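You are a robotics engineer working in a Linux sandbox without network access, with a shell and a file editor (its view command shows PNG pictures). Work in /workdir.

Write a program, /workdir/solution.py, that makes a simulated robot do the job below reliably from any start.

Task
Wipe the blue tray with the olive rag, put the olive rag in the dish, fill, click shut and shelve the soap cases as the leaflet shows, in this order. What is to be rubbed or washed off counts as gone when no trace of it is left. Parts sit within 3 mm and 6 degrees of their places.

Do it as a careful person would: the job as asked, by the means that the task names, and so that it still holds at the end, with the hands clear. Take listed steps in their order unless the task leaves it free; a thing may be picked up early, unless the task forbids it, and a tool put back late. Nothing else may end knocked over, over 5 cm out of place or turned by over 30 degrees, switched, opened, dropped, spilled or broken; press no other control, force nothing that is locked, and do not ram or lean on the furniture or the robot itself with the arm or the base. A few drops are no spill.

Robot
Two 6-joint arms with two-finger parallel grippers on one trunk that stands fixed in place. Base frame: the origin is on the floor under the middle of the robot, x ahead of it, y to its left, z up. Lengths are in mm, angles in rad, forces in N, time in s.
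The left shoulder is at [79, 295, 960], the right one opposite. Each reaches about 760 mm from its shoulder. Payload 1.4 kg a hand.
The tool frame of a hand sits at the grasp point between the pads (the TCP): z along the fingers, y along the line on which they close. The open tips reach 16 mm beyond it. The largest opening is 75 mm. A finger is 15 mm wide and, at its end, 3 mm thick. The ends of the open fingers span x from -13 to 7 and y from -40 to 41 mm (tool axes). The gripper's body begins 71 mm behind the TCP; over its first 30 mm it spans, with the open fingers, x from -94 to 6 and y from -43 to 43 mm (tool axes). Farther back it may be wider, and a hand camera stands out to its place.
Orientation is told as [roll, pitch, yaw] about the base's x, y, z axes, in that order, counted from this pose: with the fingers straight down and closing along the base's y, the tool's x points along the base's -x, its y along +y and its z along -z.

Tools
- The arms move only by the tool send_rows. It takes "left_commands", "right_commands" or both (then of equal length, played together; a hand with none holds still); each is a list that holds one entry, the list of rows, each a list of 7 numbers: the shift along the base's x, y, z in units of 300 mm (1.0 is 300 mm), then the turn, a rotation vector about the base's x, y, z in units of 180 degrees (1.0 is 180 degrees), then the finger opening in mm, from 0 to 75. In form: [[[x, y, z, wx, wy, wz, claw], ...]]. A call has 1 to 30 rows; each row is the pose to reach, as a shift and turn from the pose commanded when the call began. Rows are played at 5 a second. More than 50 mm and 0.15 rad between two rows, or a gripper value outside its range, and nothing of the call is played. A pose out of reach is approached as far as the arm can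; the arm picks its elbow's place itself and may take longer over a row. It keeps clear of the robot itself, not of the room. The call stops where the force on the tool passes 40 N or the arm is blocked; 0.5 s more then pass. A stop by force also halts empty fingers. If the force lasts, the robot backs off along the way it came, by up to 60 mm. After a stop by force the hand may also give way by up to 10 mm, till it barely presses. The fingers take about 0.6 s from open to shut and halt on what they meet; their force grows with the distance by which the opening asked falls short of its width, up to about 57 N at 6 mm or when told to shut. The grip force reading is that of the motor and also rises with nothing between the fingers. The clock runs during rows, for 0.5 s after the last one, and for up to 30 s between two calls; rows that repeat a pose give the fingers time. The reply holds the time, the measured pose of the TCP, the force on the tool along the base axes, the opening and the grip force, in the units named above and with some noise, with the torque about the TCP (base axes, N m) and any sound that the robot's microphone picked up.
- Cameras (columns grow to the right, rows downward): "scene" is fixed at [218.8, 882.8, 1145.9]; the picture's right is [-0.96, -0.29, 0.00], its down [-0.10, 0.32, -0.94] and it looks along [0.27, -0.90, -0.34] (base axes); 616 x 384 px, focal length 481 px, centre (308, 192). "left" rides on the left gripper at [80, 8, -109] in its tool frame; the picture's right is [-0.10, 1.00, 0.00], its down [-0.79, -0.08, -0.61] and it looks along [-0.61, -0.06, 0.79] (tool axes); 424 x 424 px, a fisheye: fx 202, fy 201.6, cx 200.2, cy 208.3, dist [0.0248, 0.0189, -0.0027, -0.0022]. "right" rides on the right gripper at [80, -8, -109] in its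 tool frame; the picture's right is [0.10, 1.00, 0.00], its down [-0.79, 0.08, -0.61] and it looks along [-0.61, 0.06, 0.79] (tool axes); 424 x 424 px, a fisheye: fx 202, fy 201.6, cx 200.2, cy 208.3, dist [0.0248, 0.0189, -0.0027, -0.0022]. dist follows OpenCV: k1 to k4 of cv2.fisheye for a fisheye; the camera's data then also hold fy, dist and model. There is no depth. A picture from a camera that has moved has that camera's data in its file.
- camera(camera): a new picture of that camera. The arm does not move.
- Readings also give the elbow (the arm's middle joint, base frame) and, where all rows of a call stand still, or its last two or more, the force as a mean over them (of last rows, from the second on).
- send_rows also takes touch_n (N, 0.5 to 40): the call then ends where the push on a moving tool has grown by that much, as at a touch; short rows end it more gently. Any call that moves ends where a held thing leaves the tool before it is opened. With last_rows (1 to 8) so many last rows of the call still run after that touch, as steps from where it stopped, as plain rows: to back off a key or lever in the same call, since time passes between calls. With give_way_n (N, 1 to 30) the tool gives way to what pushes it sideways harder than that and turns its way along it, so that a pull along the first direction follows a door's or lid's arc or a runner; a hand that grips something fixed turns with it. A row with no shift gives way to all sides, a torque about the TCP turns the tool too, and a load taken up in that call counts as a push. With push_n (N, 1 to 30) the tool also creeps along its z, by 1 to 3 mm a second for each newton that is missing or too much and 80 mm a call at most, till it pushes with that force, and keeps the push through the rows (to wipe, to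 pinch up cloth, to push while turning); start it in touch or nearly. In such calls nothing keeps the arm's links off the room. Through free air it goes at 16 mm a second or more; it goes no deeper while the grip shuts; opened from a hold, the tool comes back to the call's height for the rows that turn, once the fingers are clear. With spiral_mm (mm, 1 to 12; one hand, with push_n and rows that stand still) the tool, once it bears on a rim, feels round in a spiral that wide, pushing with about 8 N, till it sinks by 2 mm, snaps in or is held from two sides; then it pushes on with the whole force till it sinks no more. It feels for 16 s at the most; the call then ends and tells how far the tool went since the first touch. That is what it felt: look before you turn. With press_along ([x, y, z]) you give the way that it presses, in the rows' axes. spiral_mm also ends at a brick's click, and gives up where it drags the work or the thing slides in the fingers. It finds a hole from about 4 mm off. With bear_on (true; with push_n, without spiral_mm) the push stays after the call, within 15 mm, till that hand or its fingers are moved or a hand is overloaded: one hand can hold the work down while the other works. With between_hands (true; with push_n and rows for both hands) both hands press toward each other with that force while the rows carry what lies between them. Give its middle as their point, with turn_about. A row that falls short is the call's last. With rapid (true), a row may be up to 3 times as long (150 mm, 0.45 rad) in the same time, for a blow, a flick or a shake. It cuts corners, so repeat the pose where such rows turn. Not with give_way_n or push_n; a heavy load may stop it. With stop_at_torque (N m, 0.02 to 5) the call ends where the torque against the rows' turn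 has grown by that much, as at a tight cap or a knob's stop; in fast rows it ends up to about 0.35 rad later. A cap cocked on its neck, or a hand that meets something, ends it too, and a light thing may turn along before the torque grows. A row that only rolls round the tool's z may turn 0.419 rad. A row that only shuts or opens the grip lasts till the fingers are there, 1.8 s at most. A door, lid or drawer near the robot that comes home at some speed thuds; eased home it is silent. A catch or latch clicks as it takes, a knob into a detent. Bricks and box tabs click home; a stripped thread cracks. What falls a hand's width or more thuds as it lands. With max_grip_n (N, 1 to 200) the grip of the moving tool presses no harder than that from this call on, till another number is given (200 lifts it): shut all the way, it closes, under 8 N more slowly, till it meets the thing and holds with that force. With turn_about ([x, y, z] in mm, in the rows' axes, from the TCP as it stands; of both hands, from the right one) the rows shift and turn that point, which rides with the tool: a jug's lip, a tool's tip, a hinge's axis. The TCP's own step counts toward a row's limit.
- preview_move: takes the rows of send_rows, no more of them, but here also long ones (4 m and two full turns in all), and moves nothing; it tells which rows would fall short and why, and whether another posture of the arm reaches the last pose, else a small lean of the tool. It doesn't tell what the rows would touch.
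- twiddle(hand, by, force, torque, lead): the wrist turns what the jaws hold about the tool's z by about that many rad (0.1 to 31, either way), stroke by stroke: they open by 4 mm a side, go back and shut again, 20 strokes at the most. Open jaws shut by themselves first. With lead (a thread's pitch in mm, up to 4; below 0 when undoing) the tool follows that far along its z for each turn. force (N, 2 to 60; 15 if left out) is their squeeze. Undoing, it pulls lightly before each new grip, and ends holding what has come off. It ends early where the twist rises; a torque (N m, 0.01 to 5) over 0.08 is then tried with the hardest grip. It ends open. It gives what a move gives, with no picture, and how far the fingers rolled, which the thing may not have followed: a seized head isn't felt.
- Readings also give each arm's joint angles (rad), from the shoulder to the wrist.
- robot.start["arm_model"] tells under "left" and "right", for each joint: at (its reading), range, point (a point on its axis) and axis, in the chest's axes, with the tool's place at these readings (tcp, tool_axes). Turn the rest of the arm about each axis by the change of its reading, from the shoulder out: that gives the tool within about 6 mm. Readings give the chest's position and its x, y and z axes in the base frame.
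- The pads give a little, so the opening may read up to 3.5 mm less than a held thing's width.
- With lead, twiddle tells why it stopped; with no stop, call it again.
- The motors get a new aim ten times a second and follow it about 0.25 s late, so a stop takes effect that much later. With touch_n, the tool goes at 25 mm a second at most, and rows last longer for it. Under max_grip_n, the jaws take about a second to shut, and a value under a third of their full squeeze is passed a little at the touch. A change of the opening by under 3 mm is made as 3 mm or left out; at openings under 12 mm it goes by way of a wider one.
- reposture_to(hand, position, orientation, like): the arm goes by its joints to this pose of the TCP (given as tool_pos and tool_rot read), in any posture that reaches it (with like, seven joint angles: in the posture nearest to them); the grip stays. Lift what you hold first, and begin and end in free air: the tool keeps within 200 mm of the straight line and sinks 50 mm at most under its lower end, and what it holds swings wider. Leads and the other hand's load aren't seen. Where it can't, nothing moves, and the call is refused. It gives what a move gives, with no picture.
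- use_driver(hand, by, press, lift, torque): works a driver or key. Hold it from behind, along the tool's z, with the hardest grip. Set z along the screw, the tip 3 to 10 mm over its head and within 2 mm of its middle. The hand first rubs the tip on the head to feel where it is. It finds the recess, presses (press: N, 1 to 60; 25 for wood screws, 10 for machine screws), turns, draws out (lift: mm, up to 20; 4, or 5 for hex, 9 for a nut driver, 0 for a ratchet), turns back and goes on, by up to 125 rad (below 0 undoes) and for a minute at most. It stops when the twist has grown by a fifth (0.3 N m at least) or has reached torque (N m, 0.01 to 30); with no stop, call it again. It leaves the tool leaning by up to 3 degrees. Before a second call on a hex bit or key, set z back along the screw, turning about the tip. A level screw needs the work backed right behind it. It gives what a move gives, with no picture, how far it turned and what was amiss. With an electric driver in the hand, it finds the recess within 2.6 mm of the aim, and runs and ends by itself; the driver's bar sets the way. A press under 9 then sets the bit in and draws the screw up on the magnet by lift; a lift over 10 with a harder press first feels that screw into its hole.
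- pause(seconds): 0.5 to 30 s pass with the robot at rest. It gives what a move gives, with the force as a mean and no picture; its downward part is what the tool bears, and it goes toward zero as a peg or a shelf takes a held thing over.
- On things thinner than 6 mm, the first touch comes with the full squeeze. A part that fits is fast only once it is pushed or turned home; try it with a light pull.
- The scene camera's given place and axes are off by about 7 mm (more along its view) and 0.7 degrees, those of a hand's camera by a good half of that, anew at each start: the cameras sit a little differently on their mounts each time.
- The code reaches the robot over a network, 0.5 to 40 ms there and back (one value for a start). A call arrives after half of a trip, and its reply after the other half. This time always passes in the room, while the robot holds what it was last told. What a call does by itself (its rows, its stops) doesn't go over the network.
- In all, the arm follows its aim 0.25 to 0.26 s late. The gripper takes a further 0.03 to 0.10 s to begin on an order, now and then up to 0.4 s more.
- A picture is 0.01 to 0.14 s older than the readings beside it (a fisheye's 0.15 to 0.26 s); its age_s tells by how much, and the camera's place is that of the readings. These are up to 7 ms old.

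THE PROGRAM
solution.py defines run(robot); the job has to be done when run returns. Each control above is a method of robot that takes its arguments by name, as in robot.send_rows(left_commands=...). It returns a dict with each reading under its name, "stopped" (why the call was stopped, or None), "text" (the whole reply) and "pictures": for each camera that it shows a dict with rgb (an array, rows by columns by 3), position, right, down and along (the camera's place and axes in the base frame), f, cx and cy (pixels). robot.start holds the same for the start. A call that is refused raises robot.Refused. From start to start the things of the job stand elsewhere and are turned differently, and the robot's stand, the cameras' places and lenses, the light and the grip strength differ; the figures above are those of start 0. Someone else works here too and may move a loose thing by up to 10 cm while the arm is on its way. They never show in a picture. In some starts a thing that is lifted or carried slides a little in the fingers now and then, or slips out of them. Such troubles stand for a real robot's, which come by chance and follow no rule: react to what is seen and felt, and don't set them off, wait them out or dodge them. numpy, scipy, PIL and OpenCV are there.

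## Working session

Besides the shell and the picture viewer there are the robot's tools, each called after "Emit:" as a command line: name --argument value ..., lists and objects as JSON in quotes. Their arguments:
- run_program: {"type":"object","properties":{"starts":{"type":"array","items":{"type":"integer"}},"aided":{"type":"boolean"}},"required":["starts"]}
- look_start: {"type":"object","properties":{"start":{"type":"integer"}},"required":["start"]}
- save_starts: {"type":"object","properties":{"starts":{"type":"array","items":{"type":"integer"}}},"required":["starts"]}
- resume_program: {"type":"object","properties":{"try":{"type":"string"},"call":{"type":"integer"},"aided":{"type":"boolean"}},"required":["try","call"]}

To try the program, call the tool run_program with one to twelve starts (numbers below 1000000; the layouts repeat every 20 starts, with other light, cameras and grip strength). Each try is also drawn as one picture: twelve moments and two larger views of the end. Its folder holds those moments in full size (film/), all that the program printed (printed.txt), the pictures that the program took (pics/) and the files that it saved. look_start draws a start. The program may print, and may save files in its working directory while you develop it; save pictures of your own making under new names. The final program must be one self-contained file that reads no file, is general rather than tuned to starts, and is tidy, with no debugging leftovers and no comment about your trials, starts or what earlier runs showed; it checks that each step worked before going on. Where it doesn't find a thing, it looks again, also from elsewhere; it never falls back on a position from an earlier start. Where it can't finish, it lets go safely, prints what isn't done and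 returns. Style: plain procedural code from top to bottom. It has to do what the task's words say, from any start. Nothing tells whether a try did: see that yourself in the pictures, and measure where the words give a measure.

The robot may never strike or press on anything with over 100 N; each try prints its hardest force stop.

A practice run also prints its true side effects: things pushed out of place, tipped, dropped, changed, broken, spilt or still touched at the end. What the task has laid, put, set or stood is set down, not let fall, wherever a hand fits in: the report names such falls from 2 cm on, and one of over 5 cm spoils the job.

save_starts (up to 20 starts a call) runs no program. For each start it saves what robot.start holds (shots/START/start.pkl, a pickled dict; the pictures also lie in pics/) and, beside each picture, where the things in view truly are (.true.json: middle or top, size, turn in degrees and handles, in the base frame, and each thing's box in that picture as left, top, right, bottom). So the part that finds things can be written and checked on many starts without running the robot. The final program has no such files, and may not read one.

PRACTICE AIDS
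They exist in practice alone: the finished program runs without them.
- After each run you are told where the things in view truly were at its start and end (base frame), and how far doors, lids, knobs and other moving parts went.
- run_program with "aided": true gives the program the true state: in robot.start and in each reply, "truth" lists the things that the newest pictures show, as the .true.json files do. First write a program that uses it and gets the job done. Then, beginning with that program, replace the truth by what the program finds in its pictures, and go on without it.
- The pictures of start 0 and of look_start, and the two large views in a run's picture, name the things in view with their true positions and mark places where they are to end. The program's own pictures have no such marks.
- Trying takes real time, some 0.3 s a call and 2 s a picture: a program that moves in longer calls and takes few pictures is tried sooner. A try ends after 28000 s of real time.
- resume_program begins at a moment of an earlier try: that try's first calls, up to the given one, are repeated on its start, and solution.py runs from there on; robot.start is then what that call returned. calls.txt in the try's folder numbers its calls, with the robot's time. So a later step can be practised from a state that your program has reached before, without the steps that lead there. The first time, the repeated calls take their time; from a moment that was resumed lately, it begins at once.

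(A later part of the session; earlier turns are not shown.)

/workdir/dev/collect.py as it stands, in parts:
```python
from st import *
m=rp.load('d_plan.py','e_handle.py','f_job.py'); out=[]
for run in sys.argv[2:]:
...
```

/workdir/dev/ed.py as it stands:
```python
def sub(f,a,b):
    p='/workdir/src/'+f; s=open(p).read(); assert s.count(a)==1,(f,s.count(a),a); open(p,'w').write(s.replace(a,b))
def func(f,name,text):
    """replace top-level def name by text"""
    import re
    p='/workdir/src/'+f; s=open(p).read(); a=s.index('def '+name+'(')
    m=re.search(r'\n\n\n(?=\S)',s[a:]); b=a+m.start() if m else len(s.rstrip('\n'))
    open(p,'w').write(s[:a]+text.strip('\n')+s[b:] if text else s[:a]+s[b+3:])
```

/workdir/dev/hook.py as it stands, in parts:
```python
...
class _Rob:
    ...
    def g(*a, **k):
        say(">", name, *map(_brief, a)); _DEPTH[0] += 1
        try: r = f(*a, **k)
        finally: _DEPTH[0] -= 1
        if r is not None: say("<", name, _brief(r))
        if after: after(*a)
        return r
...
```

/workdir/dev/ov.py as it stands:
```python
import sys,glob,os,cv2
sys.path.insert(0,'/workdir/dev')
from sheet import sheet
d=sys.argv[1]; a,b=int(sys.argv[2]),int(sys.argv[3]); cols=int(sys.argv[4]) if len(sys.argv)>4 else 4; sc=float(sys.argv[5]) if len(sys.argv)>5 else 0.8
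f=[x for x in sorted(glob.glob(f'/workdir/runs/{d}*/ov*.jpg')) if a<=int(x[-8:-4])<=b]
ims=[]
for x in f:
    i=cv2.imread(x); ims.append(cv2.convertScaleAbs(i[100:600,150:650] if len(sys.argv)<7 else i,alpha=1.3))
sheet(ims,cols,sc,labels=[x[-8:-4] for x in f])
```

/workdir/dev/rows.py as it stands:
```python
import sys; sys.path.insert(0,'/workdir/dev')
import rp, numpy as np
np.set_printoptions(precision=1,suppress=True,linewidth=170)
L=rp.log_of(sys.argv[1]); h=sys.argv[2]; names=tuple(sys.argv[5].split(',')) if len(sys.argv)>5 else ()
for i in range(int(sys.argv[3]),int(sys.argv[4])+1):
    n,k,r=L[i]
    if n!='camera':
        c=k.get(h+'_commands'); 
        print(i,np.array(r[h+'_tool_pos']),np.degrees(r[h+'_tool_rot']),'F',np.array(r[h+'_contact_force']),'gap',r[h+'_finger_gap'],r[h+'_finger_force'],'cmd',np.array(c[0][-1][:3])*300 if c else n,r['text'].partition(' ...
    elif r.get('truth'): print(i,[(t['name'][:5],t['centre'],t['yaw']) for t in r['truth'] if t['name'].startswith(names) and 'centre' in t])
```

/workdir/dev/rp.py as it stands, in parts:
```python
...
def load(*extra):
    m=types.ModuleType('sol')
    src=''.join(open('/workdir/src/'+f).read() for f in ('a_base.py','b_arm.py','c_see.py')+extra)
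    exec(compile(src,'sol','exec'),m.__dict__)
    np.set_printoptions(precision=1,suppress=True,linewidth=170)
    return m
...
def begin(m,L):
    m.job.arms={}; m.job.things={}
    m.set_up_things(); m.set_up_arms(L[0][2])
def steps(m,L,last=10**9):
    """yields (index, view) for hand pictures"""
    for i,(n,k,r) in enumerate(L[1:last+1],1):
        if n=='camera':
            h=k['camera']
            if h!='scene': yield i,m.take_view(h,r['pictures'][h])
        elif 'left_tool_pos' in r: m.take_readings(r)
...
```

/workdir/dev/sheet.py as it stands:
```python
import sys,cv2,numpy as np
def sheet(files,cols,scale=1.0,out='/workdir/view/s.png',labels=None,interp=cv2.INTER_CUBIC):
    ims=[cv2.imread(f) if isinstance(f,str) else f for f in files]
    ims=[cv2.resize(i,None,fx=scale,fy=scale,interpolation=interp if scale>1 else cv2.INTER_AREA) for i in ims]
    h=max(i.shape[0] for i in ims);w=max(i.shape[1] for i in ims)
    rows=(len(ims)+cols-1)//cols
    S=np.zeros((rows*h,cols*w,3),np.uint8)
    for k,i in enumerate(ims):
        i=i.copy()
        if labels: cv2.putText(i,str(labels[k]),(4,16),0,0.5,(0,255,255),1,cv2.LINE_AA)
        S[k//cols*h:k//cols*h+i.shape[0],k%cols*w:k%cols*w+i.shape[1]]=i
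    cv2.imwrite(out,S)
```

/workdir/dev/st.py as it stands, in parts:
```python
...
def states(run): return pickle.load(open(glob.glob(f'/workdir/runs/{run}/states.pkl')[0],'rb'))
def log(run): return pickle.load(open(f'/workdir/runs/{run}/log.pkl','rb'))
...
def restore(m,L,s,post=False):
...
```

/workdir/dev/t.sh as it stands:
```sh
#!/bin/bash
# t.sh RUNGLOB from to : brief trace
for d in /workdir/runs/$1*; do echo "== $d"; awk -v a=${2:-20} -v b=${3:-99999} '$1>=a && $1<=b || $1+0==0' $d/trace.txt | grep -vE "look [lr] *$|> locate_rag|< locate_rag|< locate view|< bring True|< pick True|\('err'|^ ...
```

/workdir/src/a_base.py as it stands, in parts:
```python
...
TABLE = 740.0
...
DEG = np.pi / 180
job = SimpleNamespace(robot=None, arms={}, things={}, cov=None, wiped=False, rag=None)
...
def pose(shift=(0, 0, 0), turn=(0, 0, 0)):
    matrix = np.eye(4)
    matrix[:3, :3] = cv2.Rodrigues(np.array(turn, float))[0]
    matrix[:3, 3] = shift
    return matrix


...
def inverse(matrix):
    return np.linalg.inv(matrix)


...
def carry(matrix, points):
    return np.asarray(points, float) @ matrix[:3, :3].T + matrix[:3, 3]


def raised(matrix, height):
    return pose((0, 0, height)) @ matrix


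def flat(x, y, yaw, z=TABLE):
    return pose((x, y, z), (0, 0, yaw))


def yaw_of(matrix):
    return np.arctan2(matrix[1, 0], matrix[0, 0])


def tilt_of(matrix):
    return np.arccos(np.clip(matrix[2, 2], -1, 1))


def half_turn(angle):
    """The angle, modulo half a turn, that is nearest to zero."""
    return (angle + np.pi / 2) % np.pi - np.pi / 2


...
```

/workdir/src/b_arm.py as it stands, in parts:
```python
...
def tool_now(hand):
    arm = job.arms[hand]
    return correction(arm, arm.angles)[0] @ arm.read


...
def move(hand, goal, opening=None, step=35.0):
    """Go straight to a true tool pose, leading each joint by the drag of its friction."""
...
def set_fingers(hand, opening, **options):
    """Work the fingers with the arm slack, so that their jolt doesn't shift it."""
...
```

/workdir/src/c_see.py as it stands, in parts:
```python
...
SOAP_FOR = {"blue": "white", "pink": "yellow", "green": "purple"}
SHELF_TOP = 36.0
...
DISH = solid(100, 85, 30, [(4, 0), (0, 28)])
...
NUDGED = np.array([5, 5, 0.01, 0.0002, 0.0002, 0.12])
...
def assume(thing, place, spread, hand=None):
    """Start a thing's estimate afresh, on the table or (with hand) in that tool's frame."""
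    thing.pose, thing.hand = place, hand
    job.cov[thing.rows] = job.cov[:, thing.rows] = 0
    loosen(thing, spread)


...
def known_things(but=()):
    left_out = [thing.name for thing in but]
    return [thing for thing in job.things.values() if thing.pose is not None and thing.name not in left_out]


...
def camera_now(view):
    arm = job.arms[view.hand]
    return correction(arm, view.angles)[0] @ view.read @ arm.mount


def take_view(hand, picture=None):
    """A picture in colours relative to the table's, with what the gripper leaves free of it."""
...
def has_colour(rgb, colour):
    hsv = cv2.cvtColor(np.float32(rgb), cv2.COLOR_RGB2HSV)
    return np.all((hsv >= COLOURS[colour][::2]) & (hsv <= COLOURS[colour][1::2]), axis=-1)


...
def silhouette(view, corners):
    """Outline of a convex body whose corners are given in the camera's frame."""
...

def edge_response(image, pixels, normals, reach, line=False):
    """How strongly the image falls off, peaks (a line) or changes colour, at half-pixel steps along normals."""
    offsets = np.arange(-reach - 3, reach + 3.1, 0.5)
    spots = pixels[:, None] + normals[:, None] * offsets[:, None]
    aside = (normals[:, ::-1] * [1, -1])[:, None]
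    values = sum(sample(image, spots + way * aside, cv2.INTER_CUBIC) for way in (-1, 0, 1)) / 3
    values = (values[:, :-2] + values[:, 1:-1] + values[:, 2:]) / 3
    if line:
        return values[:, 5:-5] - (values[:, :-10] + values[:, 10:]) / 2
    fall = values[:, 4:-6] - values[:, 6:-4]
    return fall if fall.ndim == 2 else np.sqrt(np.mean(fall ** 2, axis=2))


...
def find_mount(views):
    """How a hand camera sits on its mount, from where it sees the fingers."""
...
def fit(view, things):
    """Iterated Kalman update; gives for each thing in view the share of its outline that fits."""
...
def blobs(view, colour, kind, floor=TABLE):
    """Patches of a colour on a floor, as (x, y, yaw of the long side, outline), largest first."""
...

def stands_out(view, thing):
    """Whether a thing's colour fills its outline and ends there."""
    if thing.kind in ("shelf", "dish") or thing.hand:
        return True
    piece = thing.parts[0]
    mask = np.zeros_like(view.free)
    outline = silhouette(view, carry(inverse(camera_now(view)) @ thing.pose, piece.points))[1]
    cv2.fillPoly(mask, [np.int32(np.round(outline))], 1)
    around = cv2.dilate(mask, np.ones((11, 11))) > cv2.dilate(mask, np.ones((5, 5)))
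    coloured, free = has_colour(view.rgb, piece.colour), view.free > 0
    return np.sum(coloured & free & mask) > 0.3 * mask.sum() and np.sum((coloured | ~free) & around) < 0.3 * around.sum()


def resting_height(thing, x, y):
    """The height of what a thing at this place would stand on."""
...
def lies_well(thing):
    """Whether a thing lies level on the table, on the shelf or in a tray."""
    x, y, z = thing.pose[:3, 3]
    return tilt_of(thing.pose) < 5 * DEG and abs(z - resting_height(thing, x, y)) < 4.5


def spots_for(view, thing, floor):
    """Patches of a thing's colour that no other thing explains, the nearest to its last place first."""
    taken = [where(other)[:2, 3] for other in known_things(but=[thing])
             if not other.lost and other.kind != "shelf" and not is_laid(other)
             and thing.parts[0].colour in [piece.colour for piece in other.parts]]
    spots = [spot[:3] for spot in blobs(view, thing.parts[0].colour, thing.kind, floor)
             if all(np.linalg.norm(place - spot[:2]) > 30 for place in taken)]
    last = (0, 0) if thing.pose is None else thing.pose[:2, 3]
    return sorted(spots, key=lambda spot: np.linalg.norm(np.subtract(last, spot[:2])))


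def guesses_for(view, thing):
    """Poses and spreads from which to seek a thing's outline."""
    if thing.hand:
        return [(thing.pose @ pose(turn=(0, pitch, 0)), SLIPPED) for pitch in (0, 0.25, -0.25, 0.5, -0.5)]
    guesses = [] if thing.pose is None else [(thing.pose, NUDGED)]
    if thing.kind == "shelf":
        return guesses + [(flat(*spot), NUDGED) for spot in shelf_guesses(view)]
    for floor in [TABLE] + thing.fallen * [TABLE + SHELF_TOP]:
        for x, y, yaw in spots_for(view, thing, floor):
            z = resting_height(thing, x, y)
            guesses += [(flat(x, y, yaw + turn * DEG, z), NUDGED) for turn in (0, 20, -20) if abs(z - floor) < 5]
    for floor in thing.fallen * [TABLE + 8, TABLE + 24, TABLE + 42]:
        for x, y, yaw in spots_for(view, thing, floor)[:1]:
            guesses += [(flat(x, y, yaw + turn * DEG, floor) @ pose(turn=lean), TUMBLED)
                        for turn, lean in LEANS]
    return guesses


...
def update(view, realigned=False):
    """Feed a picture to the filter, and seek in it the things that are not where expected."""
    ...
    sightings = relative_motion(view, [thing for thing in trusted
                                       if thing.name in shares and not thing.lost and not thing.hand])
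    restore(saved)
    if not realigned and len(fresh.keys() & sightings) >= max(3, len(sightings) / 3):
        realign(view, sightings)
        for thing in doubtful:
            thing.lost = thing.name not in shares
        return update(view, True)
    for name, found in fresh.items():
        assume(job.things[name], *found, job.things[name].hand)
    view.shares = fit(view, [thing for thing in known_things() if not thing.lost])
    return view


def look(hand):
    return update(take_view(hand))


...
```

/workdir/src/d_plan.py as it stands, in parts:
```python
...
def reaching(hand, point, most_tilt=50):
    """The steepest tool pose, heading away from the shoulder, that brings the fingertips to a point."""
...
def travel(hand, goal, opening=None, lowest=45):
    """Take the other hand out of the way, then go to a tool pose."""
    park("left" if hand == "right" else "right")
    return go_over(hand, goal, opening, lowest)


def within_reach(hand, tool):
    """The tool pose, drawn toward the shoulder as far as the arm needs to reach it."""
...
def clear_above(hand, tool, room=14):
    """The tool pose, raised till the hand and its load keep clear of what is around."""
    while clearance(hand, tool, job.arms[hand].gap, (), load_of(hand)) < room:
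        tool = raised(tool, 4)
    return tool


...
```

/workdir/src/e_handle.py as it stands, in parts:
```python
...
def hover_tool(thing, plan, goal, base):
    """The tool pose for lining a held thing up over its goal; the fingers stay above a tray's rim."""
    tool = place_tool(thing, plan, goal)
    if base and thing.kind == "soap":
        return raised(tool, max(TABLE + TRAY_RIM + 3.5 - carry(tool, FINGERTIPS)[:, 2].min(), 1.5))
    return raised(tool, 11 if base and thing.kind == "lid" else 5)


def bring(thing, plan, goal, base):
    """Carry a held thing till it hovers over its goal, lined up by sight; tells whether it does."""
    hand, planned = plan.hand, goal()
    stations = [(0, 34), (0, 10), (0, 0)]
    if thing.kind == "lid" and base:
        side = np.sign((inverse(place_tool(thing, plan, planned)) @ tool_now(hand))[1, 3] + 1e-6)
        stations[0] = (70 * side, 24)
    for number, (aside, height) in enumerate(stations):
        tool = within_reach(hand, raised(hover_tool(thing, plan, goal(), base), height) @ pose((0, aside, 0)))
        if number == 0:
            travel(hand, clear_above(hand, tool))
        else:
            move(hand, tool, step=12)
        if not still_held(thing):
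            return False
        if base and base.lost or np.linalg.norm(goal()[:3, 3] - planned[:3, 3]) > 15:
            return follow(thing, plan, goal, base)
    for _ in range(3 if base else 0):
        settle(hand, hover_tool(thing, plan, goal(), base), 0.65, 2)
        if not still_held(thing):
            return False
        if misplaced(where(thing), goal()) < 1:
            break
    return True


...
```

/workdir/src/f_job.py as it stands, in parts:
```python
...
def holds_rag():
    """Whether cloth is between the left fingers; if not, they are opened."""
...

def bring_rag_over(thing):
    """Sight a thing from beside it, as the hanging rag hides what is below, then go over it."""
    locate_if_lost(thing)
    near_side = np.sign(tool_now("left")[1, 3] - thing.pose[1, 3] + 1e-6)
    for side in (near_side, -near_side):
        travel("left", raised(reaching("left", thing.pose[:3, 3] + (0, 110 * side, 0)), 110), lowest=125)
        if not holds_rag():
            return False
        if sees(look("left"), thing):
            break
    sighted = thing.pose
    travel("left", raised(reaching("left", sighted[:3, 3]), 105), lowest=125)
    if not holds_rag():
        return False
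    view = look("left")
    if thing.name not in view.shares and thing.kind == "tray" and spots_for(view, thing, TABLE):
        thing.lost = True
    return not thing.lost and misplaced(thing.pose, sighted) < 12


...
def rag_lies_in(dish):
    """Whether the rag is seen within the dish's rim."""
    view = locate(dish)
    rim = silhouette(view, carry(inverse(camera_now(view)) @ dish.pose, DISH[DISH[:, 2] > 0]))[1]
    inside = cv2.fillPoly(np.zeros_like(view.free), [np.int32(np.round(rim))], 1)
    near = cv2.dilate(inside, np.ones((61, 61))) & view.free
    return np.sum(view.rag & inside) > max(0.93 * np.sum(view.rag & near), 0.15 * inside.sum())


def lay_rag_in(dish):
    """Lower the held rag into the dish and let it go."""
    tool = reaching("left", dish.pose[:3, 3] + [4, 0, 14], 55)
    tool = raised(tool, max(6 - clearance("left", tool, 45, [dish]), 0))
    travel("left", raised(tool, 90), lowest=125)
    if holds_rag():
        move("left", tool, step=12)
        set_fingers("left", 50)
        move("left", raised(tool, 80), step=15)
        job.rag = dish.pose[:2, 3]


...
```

View /workdir/runs/018_start3/film.png

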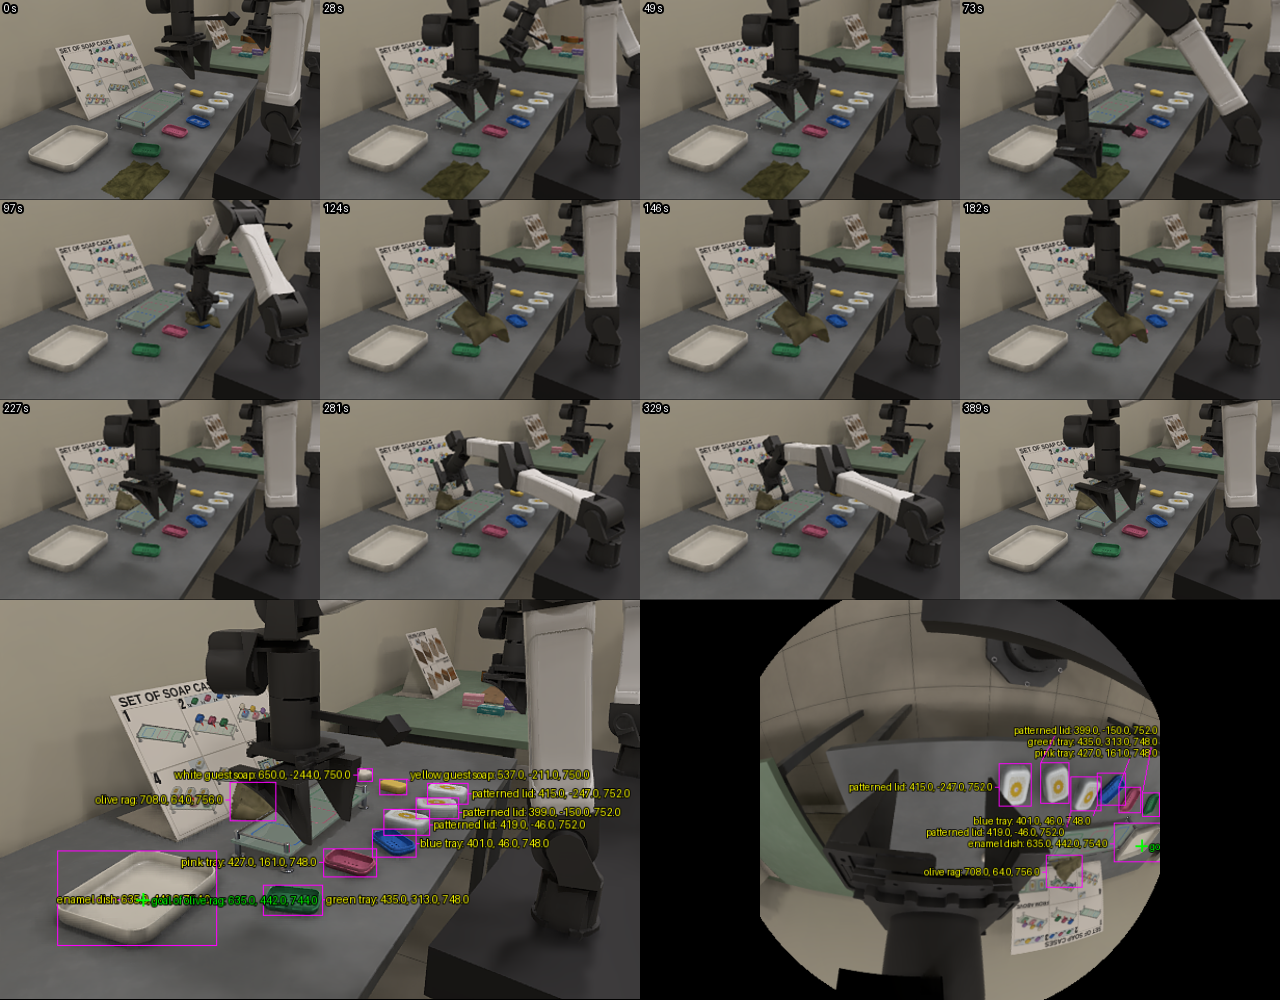

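```bash
cd /workdir; head -32 runs/018_start3/trace.txt | cut -c1-200; python3 dev/ov.py 018_start3 0 35 4 0.45 full
```

```text
   0  > survey
   4   look l dish:0.65  
   7   look l white:0.59  JUMP shelf:[-17.3  -5.7   0.   -0.    0.   -2.7] dish:[ -3.1 -11.2  -0.   -0.    0.   -2.9] pink tray:[-12.6  -0.1   0.   -0.   -0.   -2.7]
  10   look l  LOST white soap 
  13   look l  LOST dish,white soap 
  18   look r lid1:0.78 white:0.77 LOST dish JUMP shelf:[ 6.6  6.3  0.  -0.  -0.   1.1] dish:[ 0.4  7.6 -0.  -0.   0.   1. ] blue tray:[ 5.7  4.8  0.  -0.   0.   1. ] white soap:[179.3 192.9   0.   -0
  21   look r   JUMP dish:[  92.  -512.3    0.     0.    -0.   -84.5]
  24   look r  LOST dish 
  27   look r white:0.73 LOST dish 
  28   > locate dish
  31    look r  LOST dish 
  34    look r   JUMP dish:[ 13.6   8.    0.    0.    0.  -14.7]
  34   < locate view
  34      shelf [564.8  85.9 740.   -0.    0.    7.2]  
  34      dish [812.9 -35.3 740.    0.    0.  -86.7]  ('err', array([ 177.9, -477.3]), 82.3)
  34      blue tray [386.3  50.  740.   -0.    0.   -9.5]  ('err', array([-7.7,  1. ]), 0.5)
  34      white soap [ 649.9 -240.3  740.    -0.     0.   -11.8]  ('err', array([-0.1,  3.7]), 1.2)
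  34      lid 1 [413.2 -44.  740.    0.    0.    5.6]  ('err', array([-5.8,  2. ]), 0.6)
  34      pink tray [417.1 163.4 740.   -0.   -0.    4.8]  ('err', array([-9.9,  2.4]), 0.8)
  34      yellow soap [ 534.8 -208.9  740.     0.     0.    -4.6]  ('err', array([-2.2,  2.1]), 0.4)
  34      lid 2 [ 395.  -149.4  740.    -0.    -0.    30.5]  ('err', array([-4. ,  0.6]), 0.5)
  34      green tray [423.9 315.6 740.   -0.    0.   24.8]  ('err', array([-11.1,   2.6]), 0.8)
  34      purple soap [ 645.7 -118.8  740.    -0.     0.     8.8]  ('err', array([-3.3,  5.2]), 0.8)
  34      lid 3 [ 412.2 -246.7  740.    -0.    -0.     9.5]  ('err', array([-2.8,  0.3]), 0.5)
  34  > wipe_tray
  34   > locate_rag
  38    look l   
  41    look l   
  44    look l   
  48    look l   
  51    look l   
  51   < locate_rag array(254, 2)
```

View /workdir/view/s.png

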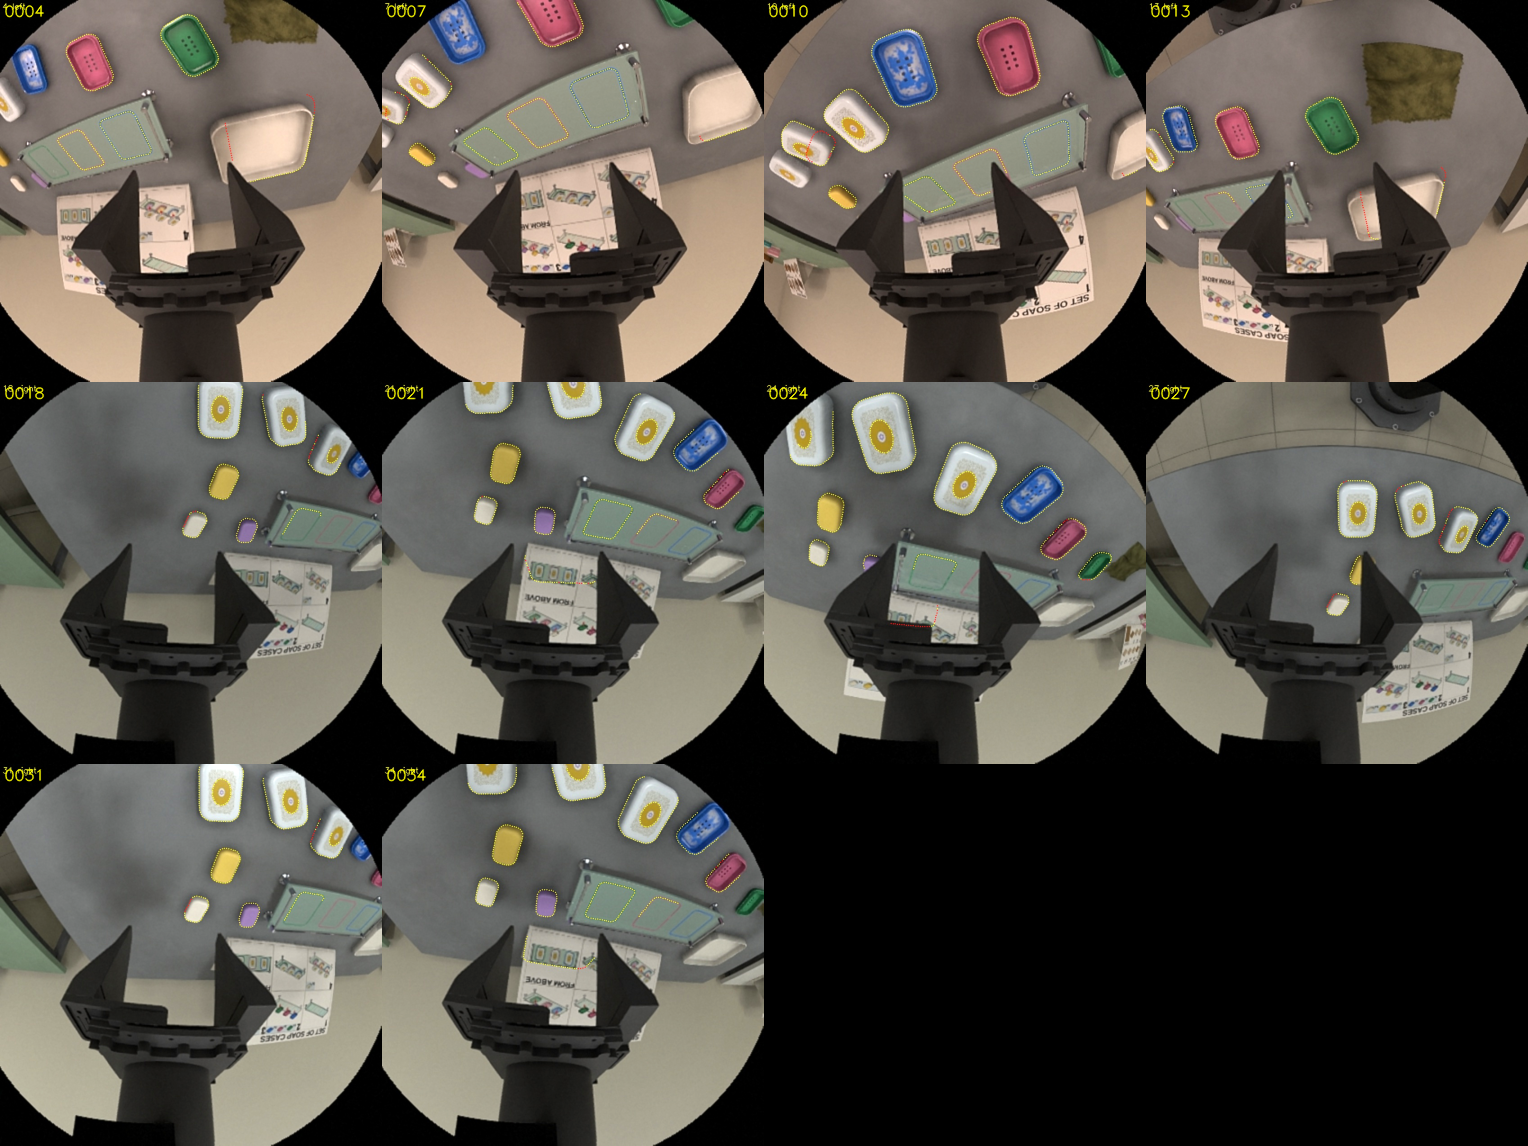

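```bash
cd /workdir; python3 - <<'EOF'
import json,glob
for s in range(20):
    seen={}
    for f in glob.glob(f'shots/{s}/**/*.true.json',recursive=True):
        d=json.load(open(f)); d=d if isinstance(d,list) else d.get('things',d)
        for t in d:
            if 'dish' in t['name']: seen[t['name']]={k:v for k,v in t.items() if k not in('name','box')}
    print(s,seen.get('enamel dish') or seen)
EOF
```

```text
0 {'centre': [653.0, 313.0, 754.0], 'size': [200.0, 170.0, 28.0], 'yaw': -111.0, 'tilt': 0, 'foot_top_z': [740.0, 768.0]}
1 {'centre': [633.0, 404.0, 754.0], 'size': [200.0, 170.0, 28.0], 'yaw': -101.0, 'tilt': 0, 'foot_top_z': [740.0, 768.0]}
2 {'dish': {'top': [642.0, 324.0, 744.0], 'size': [194.0, 164.0], 'yaw': -75.0}}
3 {'dish': {'top': [635.0, 442.0, 744.0], 'size': [194.0, 164.0], 'yaw': -79.0}}
4 {'centre': [638.0, 438.0, 754.0], 'size': [200.0, 170.0, 28.0], 'yaw': -78.0, 'tilt': 0, 'foot_top_z': [740.0, 768.0]}
5 {'dish': {'top': [689.0, 274.0, 744.0], 'size': [194.0, 164.0], 'yaw': -109.0}}
6 {'dish': {'top': [643.0, 232.0, 744.0], 'size': [194.0, 164.0], 'yaw': -89.0}}
7 {'centre': [610.0, 286.0, 754.0], 'size': [200.0, 170.0, 28.0], 'yaw': -100.0, 'tilt': 0, 'foot_top_z': [740.0, 768.0]}
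8 {'dish': {'top': [655.0, 377.0, 744.0], 'size': [194.0, 164.0], 'yaw': -116.0}}
9 {'centre': [603.0, 334.0, 754.0], 'size': [200.0, 170.0, 28.0], 'yaw': -93.0, 'tilt': 0, 'foot_top_z': [740.0, 768.0]}
10 {'centre': [603.0, 418.0, 754.0], 'size': [200.0, 170.0, 28.0], 'yaw': -62.0, 'tilt': 0, 'foot_top_z': [740.0, 768.0]}
11 {'dish': {'top': [656.0, 344.0, 744.0], 'size': [194.0, 164.0], 'yaw': -105.0}}
12 {'centre': [594.0, 394.0, 754.0], 'size': [200.0, 170.0, 28.0], 'yaw': -90.0, 'tilt': 0, 'foot_top_z': [740.0, 768.0]}
13 {'dish': {'top': [684.0, 363.0, 744.0], 'size': [194.0, 164.0], 'yaw': -68.0}}
14 {'dish': {'top': [723.0, 347.0, 744.0], 'size': [194.0, 164.0], 'yaw': -91.0}}
15 {'dish': {'top': [753.0, 245.0, 744.0], 'size': [194.0, 164.0], 'yaw': -77.0}}
16 {'dish': {'top': [722.0, 252.0, 744.0], 'size': [194.0, 164.0], 'yaw': -62.0}}
17 {'centre': [587.0, 314.0, 754.0], 'size': [200.0, 170.0, 28.0], 'yaw': -95.0, 'tilt': 0, 'foot_top_z': [740.0, 768.0]}
18 {'dish': {'top': [757.0, 291.0, 744.0], 'size': [194.0, 164.0], 'yaw': -97.0}}
19 {'centre': [586.0, 330.0, 754.0], 'size': [200.0, 170.0, 28.0], 'yaw': -90.0, 'tilt': 0, 'foot_top_z': [740.0, 768.0]}
```

```bash
cd /workdir; ls runs/*/log.pkl | tr '\n' ' '; dev/t.sh 018_start11 535 600 | head -50; python3 dev/ov.py 018_start11 556 600 4 0.45 full
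```

```text
runs/003_start0/log.pkl runs/004_start1/log.pkl runs/004_start13/log.pkl runs/004_start2/log.pkl runs/004_start5/log.pkl runs/004_start6/log.pkl runs/004_start8/log.pkl runs/005_start5/log.pkl runs/006_start5/log.pkl runs/007_start5/log.pkl runs/008_start5/log.pkl runs/009_start5/log.pkl runs/010_start0/log.pkl runs/010_start1/log.pkl runs/010_start2/log.pkl runs/010_start3/log.pkl runs/010_start4/log.pkl runs/010_start7/log.pkl runs/012_start5/log.pkl runs/016_start10/log.pkl runs/016_start2/log.pkl runs/016_start3/log.pkl runs/016_start4/log.pkl runs/016_start6/log.pkl runs/016_start7/log.pkl runs/016_start8/log.pkl runs/016_start9/log.pkl runs/017_start2/log.pkl runs/018_start11/log.pkl runs/018_start3/log.pkl == /workdir/runs/018_start11
 540 lies at [416.1 -42.2 740. -0. -0. -14.9]
 540 > click_shut green
 540 > stage green tray
 540 > fill green 2.30
 540 > soap_offset green tray
 540 > locate green tray
 545 < soap_offset 0.76
 545 TRUE soap in tray [0.9 0.5] 753.0 0.0 seen [0.6 0.4]
 545 > pick lid 2 [right tilt 10 x -2 cost 0 head -12>60]
 561 > press_home lid 2 [right tilt 10 x -2 cost 0 head -12>60] green tray
 561 > bring lid 2 [right tilt 10 x -2 cost 0 head -12>60] green tray
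 563 REPLY send_rows None ["right hand out of reach, approached as far as the arm can: row 17 (row 17: the arm can't take that pose from this posture; short by 4.0 mm and 0.0 rad)"] [-1.2, 0
 570 look r lid2:0.78 LOST blue tray,green tray 
 570 > follow lid 2 [right tilt 10 x -2 cost 0 head -12>60] green tray
 574 look r lid2:0.84 LOST green tray JUMP blue tray:[-46.8 19.2 0. -0. 0. 3. ] purple soap:[ 0.9 19.3 -2.7 0. 0. 10.3]
 577 look r lid2:0.86 LOST green tray 
 577 > put_aside lid 2
 581 look r lid2:0.90 LOST green tray 
 582 > let_go lid 2
 588 look r LOST green tray 
 588 lies at [ 481.5 -134.5 740. -0. 0. 59.6]
 588 < follow False
 588 < bring False
 588 > stage green tray
 588 > locate green tray
 593 look l LOST green tray 
 598 look r LOST green tray 
```

View /workdir/view/s.png

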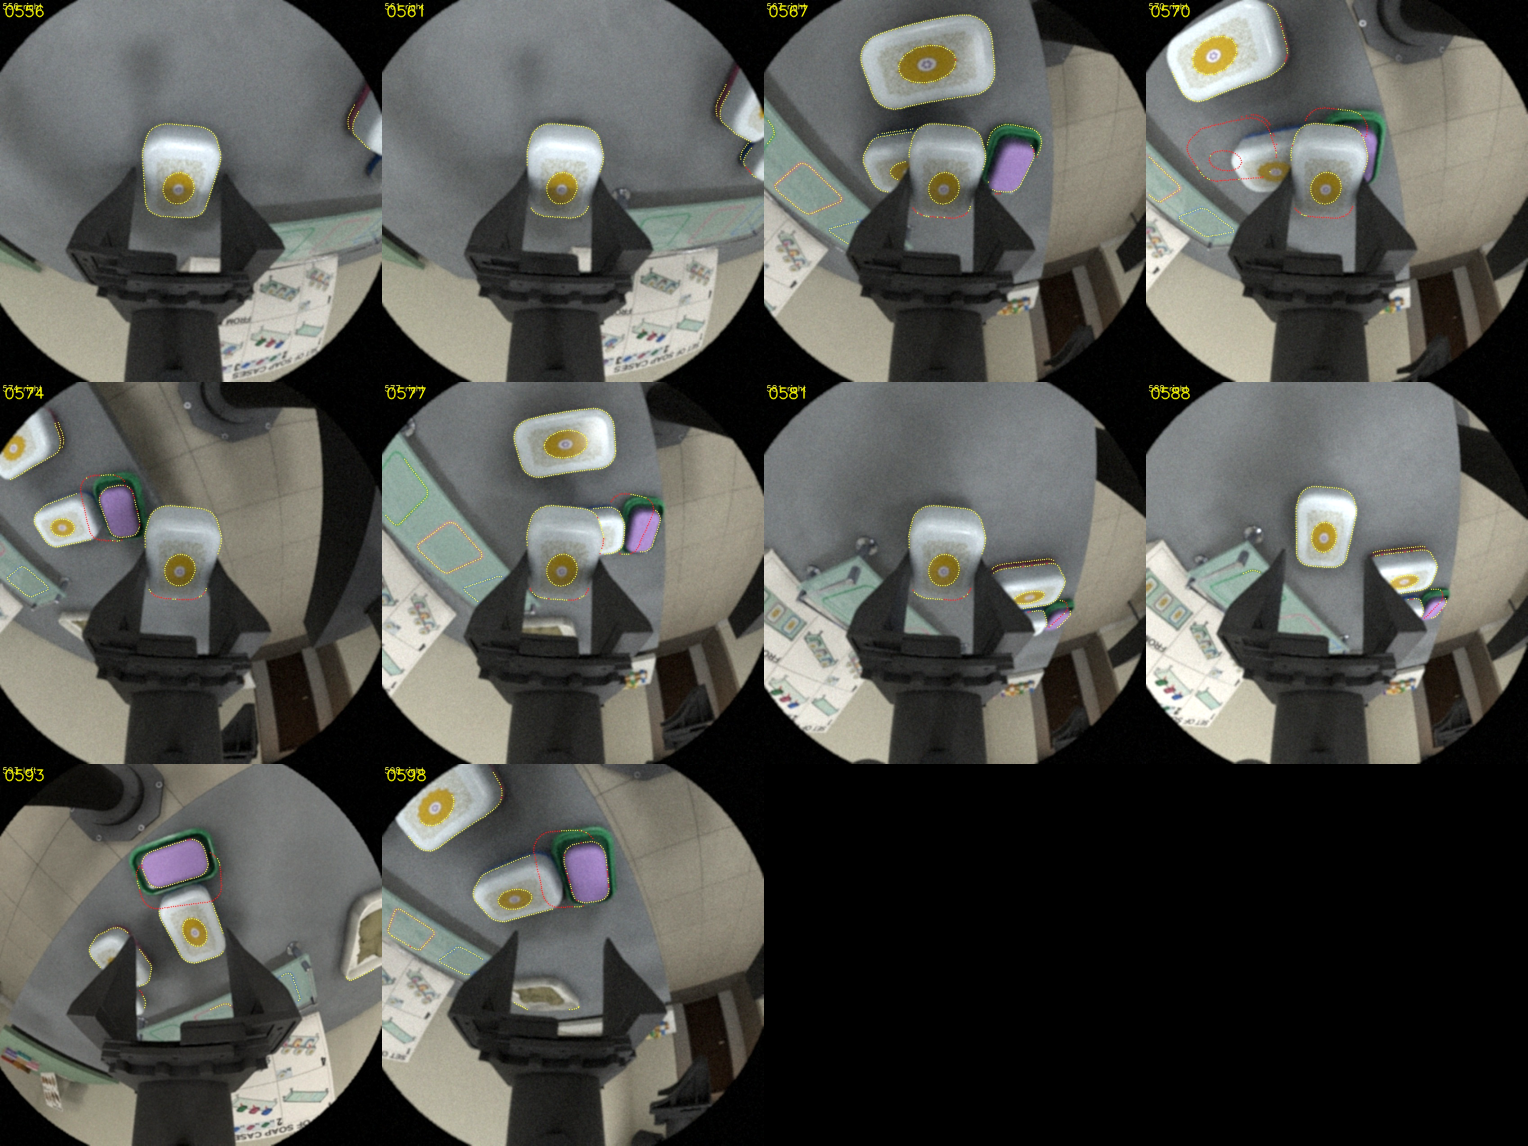

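```bash
cd /workdir/dev; cat st.py surv.py; python3 rows.py 018_start11 right 566 570 | cut -c1-200
```

```text
"""restore a logged view with the filter state before it"""
import sys,pickle,glob; sys.path.insert(0,'/workdir/dev')
import rp, numpy as np
from types import SimpleNamespace
def states(run): return pickle.load(open(glob.glob(f'/workdir/runs/{run}/states.pkl')[0],'rb'))
def log(run): return pickle.load(open(f'/workdir/runs/{run}/log.pkl','rb'))
def make_case(m,t):
    if hasattr(m,'becomes_case'): return m.becomes_case(t)
    up=[0,0,m.LID_SEAT]; t.kind,t.hull='case',np.vstack([m.TRAY,m.LID+up]); t.parts=[m.part(m.EMBLEM+up,'yellow',noise=.5),m.part(m.LID+up,'white'),*t.parts]
def restore(m,L,s,post=False):
    n,h,cam,tool,things,shares,pre=s
    arms,ths,cov,wiped=pickle.loads(pre)
    m.job.things={}; m.set_up_things()
    m.job.arms={k:SimpleNamespace(**v) for k,v in arms.items()}
    for k in list(m.job.things):
        if k not in ths: del m.job.things[k]; continue
        if ths[k]['kind']=='case': make_case(m,m.job.things[k])
        vars(m.job.things[k]).update(ths[k])
    c=np.float64(cov); m.job.cov=c+np.diag(np.diag(c))*1e-6; m.job.wiped=wiped
    return m.take_view(h,L[n][2]['pictures'][h])
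def truth(m,L,n,t):
    tn={'soap':t.name.replace(' soap',' guest soap'),'lid':'patterned lid'}.get(t.kind,t.name)
    q=[x for x in L[n][2].get('truth',[]) if x['name']==tn and 'centre' in x]
    return min(q,key=lambda x:np.linalg.norm(m.where(t)[:2,3]-x['centre'][:2])) if q else None
"""replay the survey with extra arm errors"""
from st import *
m=rp.load('d_plan.py'); rng=np.random.default_rng(int(sys.argv[1])); k=float(sys.argv[2])
_r=m.realign
def realign(*a): N.append(1); return _r(*a)
m.realign=realign
for run in sys.argv[3:]:
    L=log(run); out=[]
    for rep in range(4):
        rp.begin(m,L); m.job.wiped=False; N=[]
        for a in m.job.arms.values():
            a.error=rng.multivariate_normal(np.zeros(24),m.job.cov[np.ix_(a.rows,a.rows)])*k*(rep>0)
        views={'left':[m.take_view('left',L[0][2]['pictures']['left'])],'right':[]}; c=0
        for i,v in rp.steps(m,L):
            views[v.hand].append(v); m.find_mount(views[v.hand][-3:]); m.update(v); c+=1
            if c==8: break
        E=[m.where(t)[:2,3]-truth(m,L,i,t)['centre'][:2] for t in m.known_things() if truth(m,L,i,t) and not t.lost]
        out.append(f"{np.mean(E,0)} sd {np.std(E,0).max():.1f} re{len(N)} lost {[t.name for t in m.job.things.values() if t.lost]}")
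    print(run,' | '.join(out))
566 [446.7  39.4 800.9] [ 0.2 -7.3 60.4] F [ 0.4  0.5 -1.9] gap 54.2 7.9 cmd pause 
567 []
568 [394.4  80.  798.9] [-1.4 -8.8 60.9] F [1.  0.1 0.5] gap 54.2 8.7 cmd [-58.9  37.6  -9.3] 
569 [394.4  80.1 798.9] [-1.4 -8.8 60.9] F [2.5 1.5 0.9] gap 54.2 8.1 cmd pause 
570 []
```

```bash
cd /workdir/dev; cat > /tmp/t1.py <<'EOF'
import sys; sys.path.insert(0,'/workdir/dev')
from st import *
import cv2
m=rp.load('d_plan.py')
np.set_printoptions(precision=2,suppress=True)
run='018_start11'; L=log(run); S={s[0]:s for s in states(run)}
for n in (574,593,598,604,607):
    if n not in S: continue
    v=restore(m,L,S[n]); t=m.job.things['green tray']; so=m.job.things['purple soap']
    print(n,[np.array(b[:3]) for b in m.blobs(v,'green','tray')],end=' ')
    m.assume(t,m.flat(*S[n][4]['purple soap'][0][:2,3],m.yaw_of(S[n][4]['purple soap'][0])),m.NUDGED)
    sh=m.fit(v,[t]); mask=np.zeros_like(v.free)
    o=m.silhouette(v,m.carry(m.inverse(m.camera_now(v))@t.pose,t.parts[0].points))[1]; cv2.fillPoly(mask,[np.int32(o)],1)
    hsv=cv2.cvtColor(v.rgb,cv2.COLOR_RGB2HSV); g=(mask>0)&(hsv[...,0]>100)&(hsv[...,0]<190)
    print(sh,'fill',(m.has_colour(v.rgb,'green')&mask).sum()/mask.sum(),g.sum()/mask.sum(),np.percentile(hsv[g],[10,50,90],axis=0).T.tolist())
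EOF
python3 /tmp/t1.py | cut -c1-330; cat rp.py
```

```text
574 [] {'green tray': np.float64(0.9615384615384616)} fill 0.23396739130434782 0.4073369565217391 [[140.43038330078124, 145.7279052734375, 163.6476837158203], [0.20605100691318512, 0.5156155824661255, 0.6341921567916871], [33.12804718017579, 55.550079345703125, 78.78011322021484]]
593 [] {'green tray': np.float64(0.9454545454545454)} fill 0.17306981898780938 0.4202068710749908 [[140.80853881835938, 145.26393127441406, 155.0165557861328], [0.21530576050281525, 0.4156031012535095, 0.7043773531913757], [27.332317352294922, 67.27954864501953, 107.2267837524414]]
598 [] {'green tray': np.float64(0.8598130841121495)} fill 0.2503293807641634 0.42781855825334086 [[140.9097900390625, 146.17483520507812, 159.8426330566406], [0.27690524458885196, 0.5048956274986267, 0.6474655270576477], [30.3000431060791, 56.560081481933594, 91.91012573242188]]
import pickle, glob, sys, types, numpy as np
sys.path.insert(0,'/workdir/dev')
from sheet import sheet
def load(*extra):
    m=types.ModuleType('sol')
    src=''.join(open('/workdir/src/'+f).read() for f in ('a_base.py','b_arm.py','c_see.py')+extra)
    exec(compile(src,'sol','exec'),m.__dict__)
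    np.set_printoptions(precision=1,suppress=True,linewidth=170)
    return m
def log_of(run): return pickle.load(open(glob.glob(f'/workdir/runs/{run}*/log.pkl')[0],'rb'))
def begin(m,L):
    m.job.arms={}; m.job.things={}
    m.set_up_things(); m.set_up_arms(L[0][2])
def steps(m,L,last=10**9):
    """yields (index, view) for hand pictures"""
    for i,(n,k,r) in enumerate(L[1:last+1],1):
        if n=='camera':
            h=k['camera']
            if h!='scene': yield i,m.take_view(h,r['pictures'][h])
        elif 'left_tool_pos' in r: m.take_readings(r)
def show(T):
    from scipy.spatial.transform import Rotation
    return np.r_[T[:3,3],np.degrees(Rotation.from_matrix(T[:3,:3]).as_euler('xyz'))]
def crop(m,view,T,rings,half=70,s=5,gain=1.4,cam=None):
    import cv2
    seen=m.inverse(m.camera_now(view) if cam is None else cam)@T
    c=m.project(view,m.carry(seen,[0,0,10]))
    M=np.array([[s,0,half*s-s*c[0]],[0,s,half*s-s*c[1]]])
    im=cv2.warpAffine(np.uint8(np.clip(view.lens['rgb'][...,::-1]*gain,0,255)),M,(2*half*s,2*half*s),flags=cv2.INTER_CUBIC)
    for r,col in rings:
        d=np.vstack([np.linspace(a,b,max(2,int(np.linalg.norm(a-b)/2)+1))[:-1] for a,b in zip(r,np.roll(r,-1,0))])
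        for u in m.project(view,m.carry(seen,d)):
            cv2.circle(im,tuple(np.int32(np.round(M@[*u,1]))),1,col,-1)
    return im
```

```bash
cd /workdir/dev; cat > /tmp/e3.py <<'EOF'
import sys; sys.path.insert(0,'/workdir/dev')
from ed import *
func('c_see.py','stands_out','''
def stands_out(view, thing):
    """Whether a thing's colour fills its outline, as far as its contents let it, and ends there."""
    if thing.kind == "shelf" or thing.hand:
        return True
    piece = thing.parts[0]
    inside = area_of(view, carry(thing.pose, piece.points))
    around = cv2.dilate(inside, np.ones((11, 11))) > cv2.dilate(inside, np.ones((5, 5)))
    coloured, free = has_colour(view.rgb, piece.colour), view.free > 0
    if thing.kind == "dish":
        return np.sum((coloured | view.rag) & free & inside) > 0.5 * inside.sum() and coloured[around & free].mean() < 0.3
    return (np.sum(coloured & free & inside) > (0.1 if thing.kind == "tray" else 0.3) * inside.sum()
            and (coloured | ~free)[around].mean() < 0.3)
''')
sub('c_see.py','''def edge_response(''','''def area_of(view, corners):
    """The mask of the pixels that a convex body covers."""
    outline = silhouette(view, carry(inverse(camera_now(view)), corners))[1]
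    return cv2.fillPoly(np.zeros_like(view.free), [np.int32(np.round(outline))], 1)


def edge_response(''')
sub('f_job.py','''    rim = silhouette(view, carry(inverse(camera_now(view)) @ dish.pose, DISH[DISH[:, 2] > 0]))[1]
    inside = cv2.fillPoly(np.zeros_like(view.free), [np.int32(np.round(rim))], 1)
''','''    inside = area_of(view, carry(dish.pose, DISH[DISH[:, 2] > 0]))
''')
sub('c_see.py','''    for floor in [TABLE] + thing.fallen * [TABLE + SHELF_TOP]:
        for x, y, yaw in spots_for(view, thing, floor):
            z = resting_height(thing, x, y)
            guesses += [(flat(x, y, yaw + turn * DEG, z), NUDGED) for turn in (0, 20, -20) if abs(z - floor) < 5]
''','''    turns = (0, 90, 20, -20) if thing.kind == "dish" else (0, 20, -20)
    for floor in [TABLE] + thing.fallen * [TABLE + SHELF_TOP]:
        for x, y, yaw in spots_for(view, thing, floor):
            z = resting_height(thing, x, y)
            guesses += [(flat(x, y, yaw + turn * DEG, z), NUDGED) for turn in turns if abs(z - floor) < 5]
''')
sub('c_see.py','''    spots = [spot[:3] for spot in blobs(view, thing.parts[0].colour, thing.kind, floor)
             if all(np.linalg.norm(place - spot[:2]) > 30 for place in taken)]
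''','''    spots = blobs(view, thing.parts[0].colour, thing.kind, floor)
    if thing.kind == "tray":
        spots += blobs(view, SOAP_FOR[thing.colour], "soap", floor)
    spots = [spot[:3] for spot in spots if all(np.linalg.norm(place - spot[:2]) > 30 for place in taken)]
''')
sub('c_see.py','''def look(hand):
    return update(take_view(hand))
''','''def bed_down(thing):
    """Put a thing that is seen to lie well exactly on what is under it."""
    x, y, z = thing.pose[:3, 3]
    floor = resting_height(thing, x, y)
    if not thing.hand and lies_well(thing) and (abs(z - floor) > 1 or tilt_of(thing.pose) > DEG):
        assume(thing, flat(x, y, yaw_of(thing.pose), floor), NUDGED)


def look(hand):
    return update(take_view(hand))
''')
sub('c_see.py','''    for name, found in fresh.items():
        assume(job.things[name], *found, job.things[name].hand)
''','''    for name, found in fresh.items():
        assume(job.things[name], *found, job.things[name].hand)
    for thing in known_things():
        bed_down(thing)
''')
sub('e_handle.py','''    for number, (aside, height) in enumerate(stations):
        tool = within_reach(hand, raised(hover_tool(thing, plan, goal(), base), height) @ pose((0, aside, 0)))
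        if number == 0:
            travel(hand, clear_above(hand, tool))
        else:
            move(hand, tool, step=12)
''','''    for aside, height in stations:
        tool = within_reach(hand, raised(hover_tool(thing, plan, goal(), base), height) @ pose((0, aside, 0)))
        if height > 10 or np.linalg.norm((tool - tool_now(hand))[:2, 3]) > 20:
            travel(hand, clear_above(hand, tool))
        if height <= 10:
            move(hand, tool, step=12)
''')
sub('f_job.py','''        travel("left", raised(reaching("left", thing.pose[:3, 3] + (0, 110 * side, 0)), 110), lowest=125)
        if not holds_rag():
            return False
''','''        if not carry_rag_to(min(thing.pose[0, 3], 560), thing.pose[1, 3] + 110 * side):
            return False
''')
sub('f_job.py','''    travel("left", raised(reaching("left", sighted[:3, 3]), 105), lowest=125)
    if not holds_rag():
        return False
''','''    if not carry_rag_to(*sighted[:2, 3]):
        return False
''')
sub('f_job.py','''def bring_rag_over(thing):''','''def carry_rag_to(x, y):
    """Take the rag over a point, high enough for it to hang free; tells whether it is still held."""
    travel("left", within_reach("left", raised(reaching("left", (x, y, TABLE), 55), 110)), lowest=125)
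    return holds_rag()


def bring_rag_over(thing):''')
sub('f_job.py','''    travel("left", raised(tool, 90), lowest=125)
    if holds_rag():
        move("left", tool, step=12)
        set_fingers("left", 50)
        move("left", raised(tool, 80), step=15)
''','''    if carry_rag_to(*dish.pose[:2, 3]):
        move("left", tool, step=12)
        set_fingers("left", 50)
        move("left", within_reach("left", raised(tool, 80)), step=15)
''')
EOF
python3 /tmp/e3.py; sed -i 's/for rep in range(4)/for rep in range(1 if k==0 else 4)/' surv.py; sed -i "s/tn={'soap':t.name.replace(' soap',' guest soap'),'lid':'patterned lid'}/tn={'soap':t.name.replace(' soap',' guest soap'),'lid':'patterned lid','dish':'enamel dish'}/" st.py
cat > /tmp/t2.py <<'EOF'
import sys,json,glob,re; sys.path.insert(0,'/workdir/dev')
from st import *
m=rp.load('d_plan.py')
D={0:(653,313,-111),1:(633,404,-101),2:(642,324,-75),3:(635,442,-79),4:(638,438,-78),5:(689,274,-109),6:(643,232,-89),7:(610,286,-100),8:(655,377,-116),9:(603,334,-93),10:(603,418,-62),11:(656,344,-105),12:(594,394,-90),13:(684,363,-68),14:(723,347,-91),15:(753,245,-77),16:(722,252,-62),17:(587,314,-95),18:(757,291,-97),19:(586,330,-90)}
for run in sys.argv[1:]:
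    run=run.split('/')[-1]
    L=log(run); rp.begin(m,L); d=m.job.things['dish']; T=D[int(re.findall(r'\d+$',run)[0])%20]
    views={'left':[m.take_view('left',L[0][2]['pictures']['left'])],'right':[]}; c=0; out=[]
    for i,v in rp.steps(m,L):
        views[v.hand].append(v); m.find_mount(views[v.hand][-3:]); m.update(v); c+=1
        out.append(f"{v.shares.get('dish',0):.2f}"[1:]+'L'*d.lost)
        if c==8: break
    print(run,' '.join(out),None if d.pose is None else (d.pose[:2,3]-T[:2],round(np.degrees(m.half_turn(m.yaw_of(d.pose)-np.radians(T[2]))))),[t.name for t in m.job.things.values() if t.lost])
EOF
python3 /tmp/t2.py ../runs/004_start{13,5} ../runs/010_start{0,1} ../runs/016_* ../runs/018_*
```

```text
004_start13  None ['shelf', 'dish', 'blue tray', 'white soap', 'lid 1', 'pink tray', 'yellow soap', 'lid 2', 'green tray', 'purple soap', 'lid 3']
004_start5  None ['shelf', 'dish', 'blue tray', 'white soap', 'lid 1', 'pink tray', 'yellow soap', 'lid 2', 'green tray', 'purple soap', 'lid 3']
010_start0 .00L .00L .00L .00L .00L .00L .00L .00L None ['dish']
010_start1 .00 .00 .00 .00 .00 .00 .00 .00 (array([-3. ,  3.7]), 1) []
016_start10 .00 .00 .00 .00 .00 .00 .00 .00 (array([-2.7, -5.9]), 0) []
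016_start2 .00L .00 .00 .00 .00 .00 .00 .00 (array([ 1.1, -2.8]), -1) []
016_start3 .99 .00 .00 .00 .00 .00 .00 .00 (array([-15.2,   4.4]), 1) []
016_start4 .00L .00L .00L .00L .00L .00L .00L .00L None ['dish']
016_start6 .00 .00 .00 .00 .00 .00 .00 .00 (array([-4.8,  1.9]), 1) []
016_start7 .00L .00 .00 .00 .00 .00 .00 .00 (array([-13.2,  -4.5]), -1) []
016_start8 .00L .00 .00 .00 .00 .00 .00 .00 (array([-2.5, -3.4]), 0) []
016_start9 .00 .00 .00 .00 .00 .00 .00 .00 (array([ 1.6, -2. ]), 0) []
018_start11 .00 .00 .00 .00 .00 .00 .00 .00 (array([-2.7,  3.6]), 1) []
018_start3 .00 .00 .00 .00 .00 .00 .00 .00 (array([-14.8,   4.4]), 1) []
```

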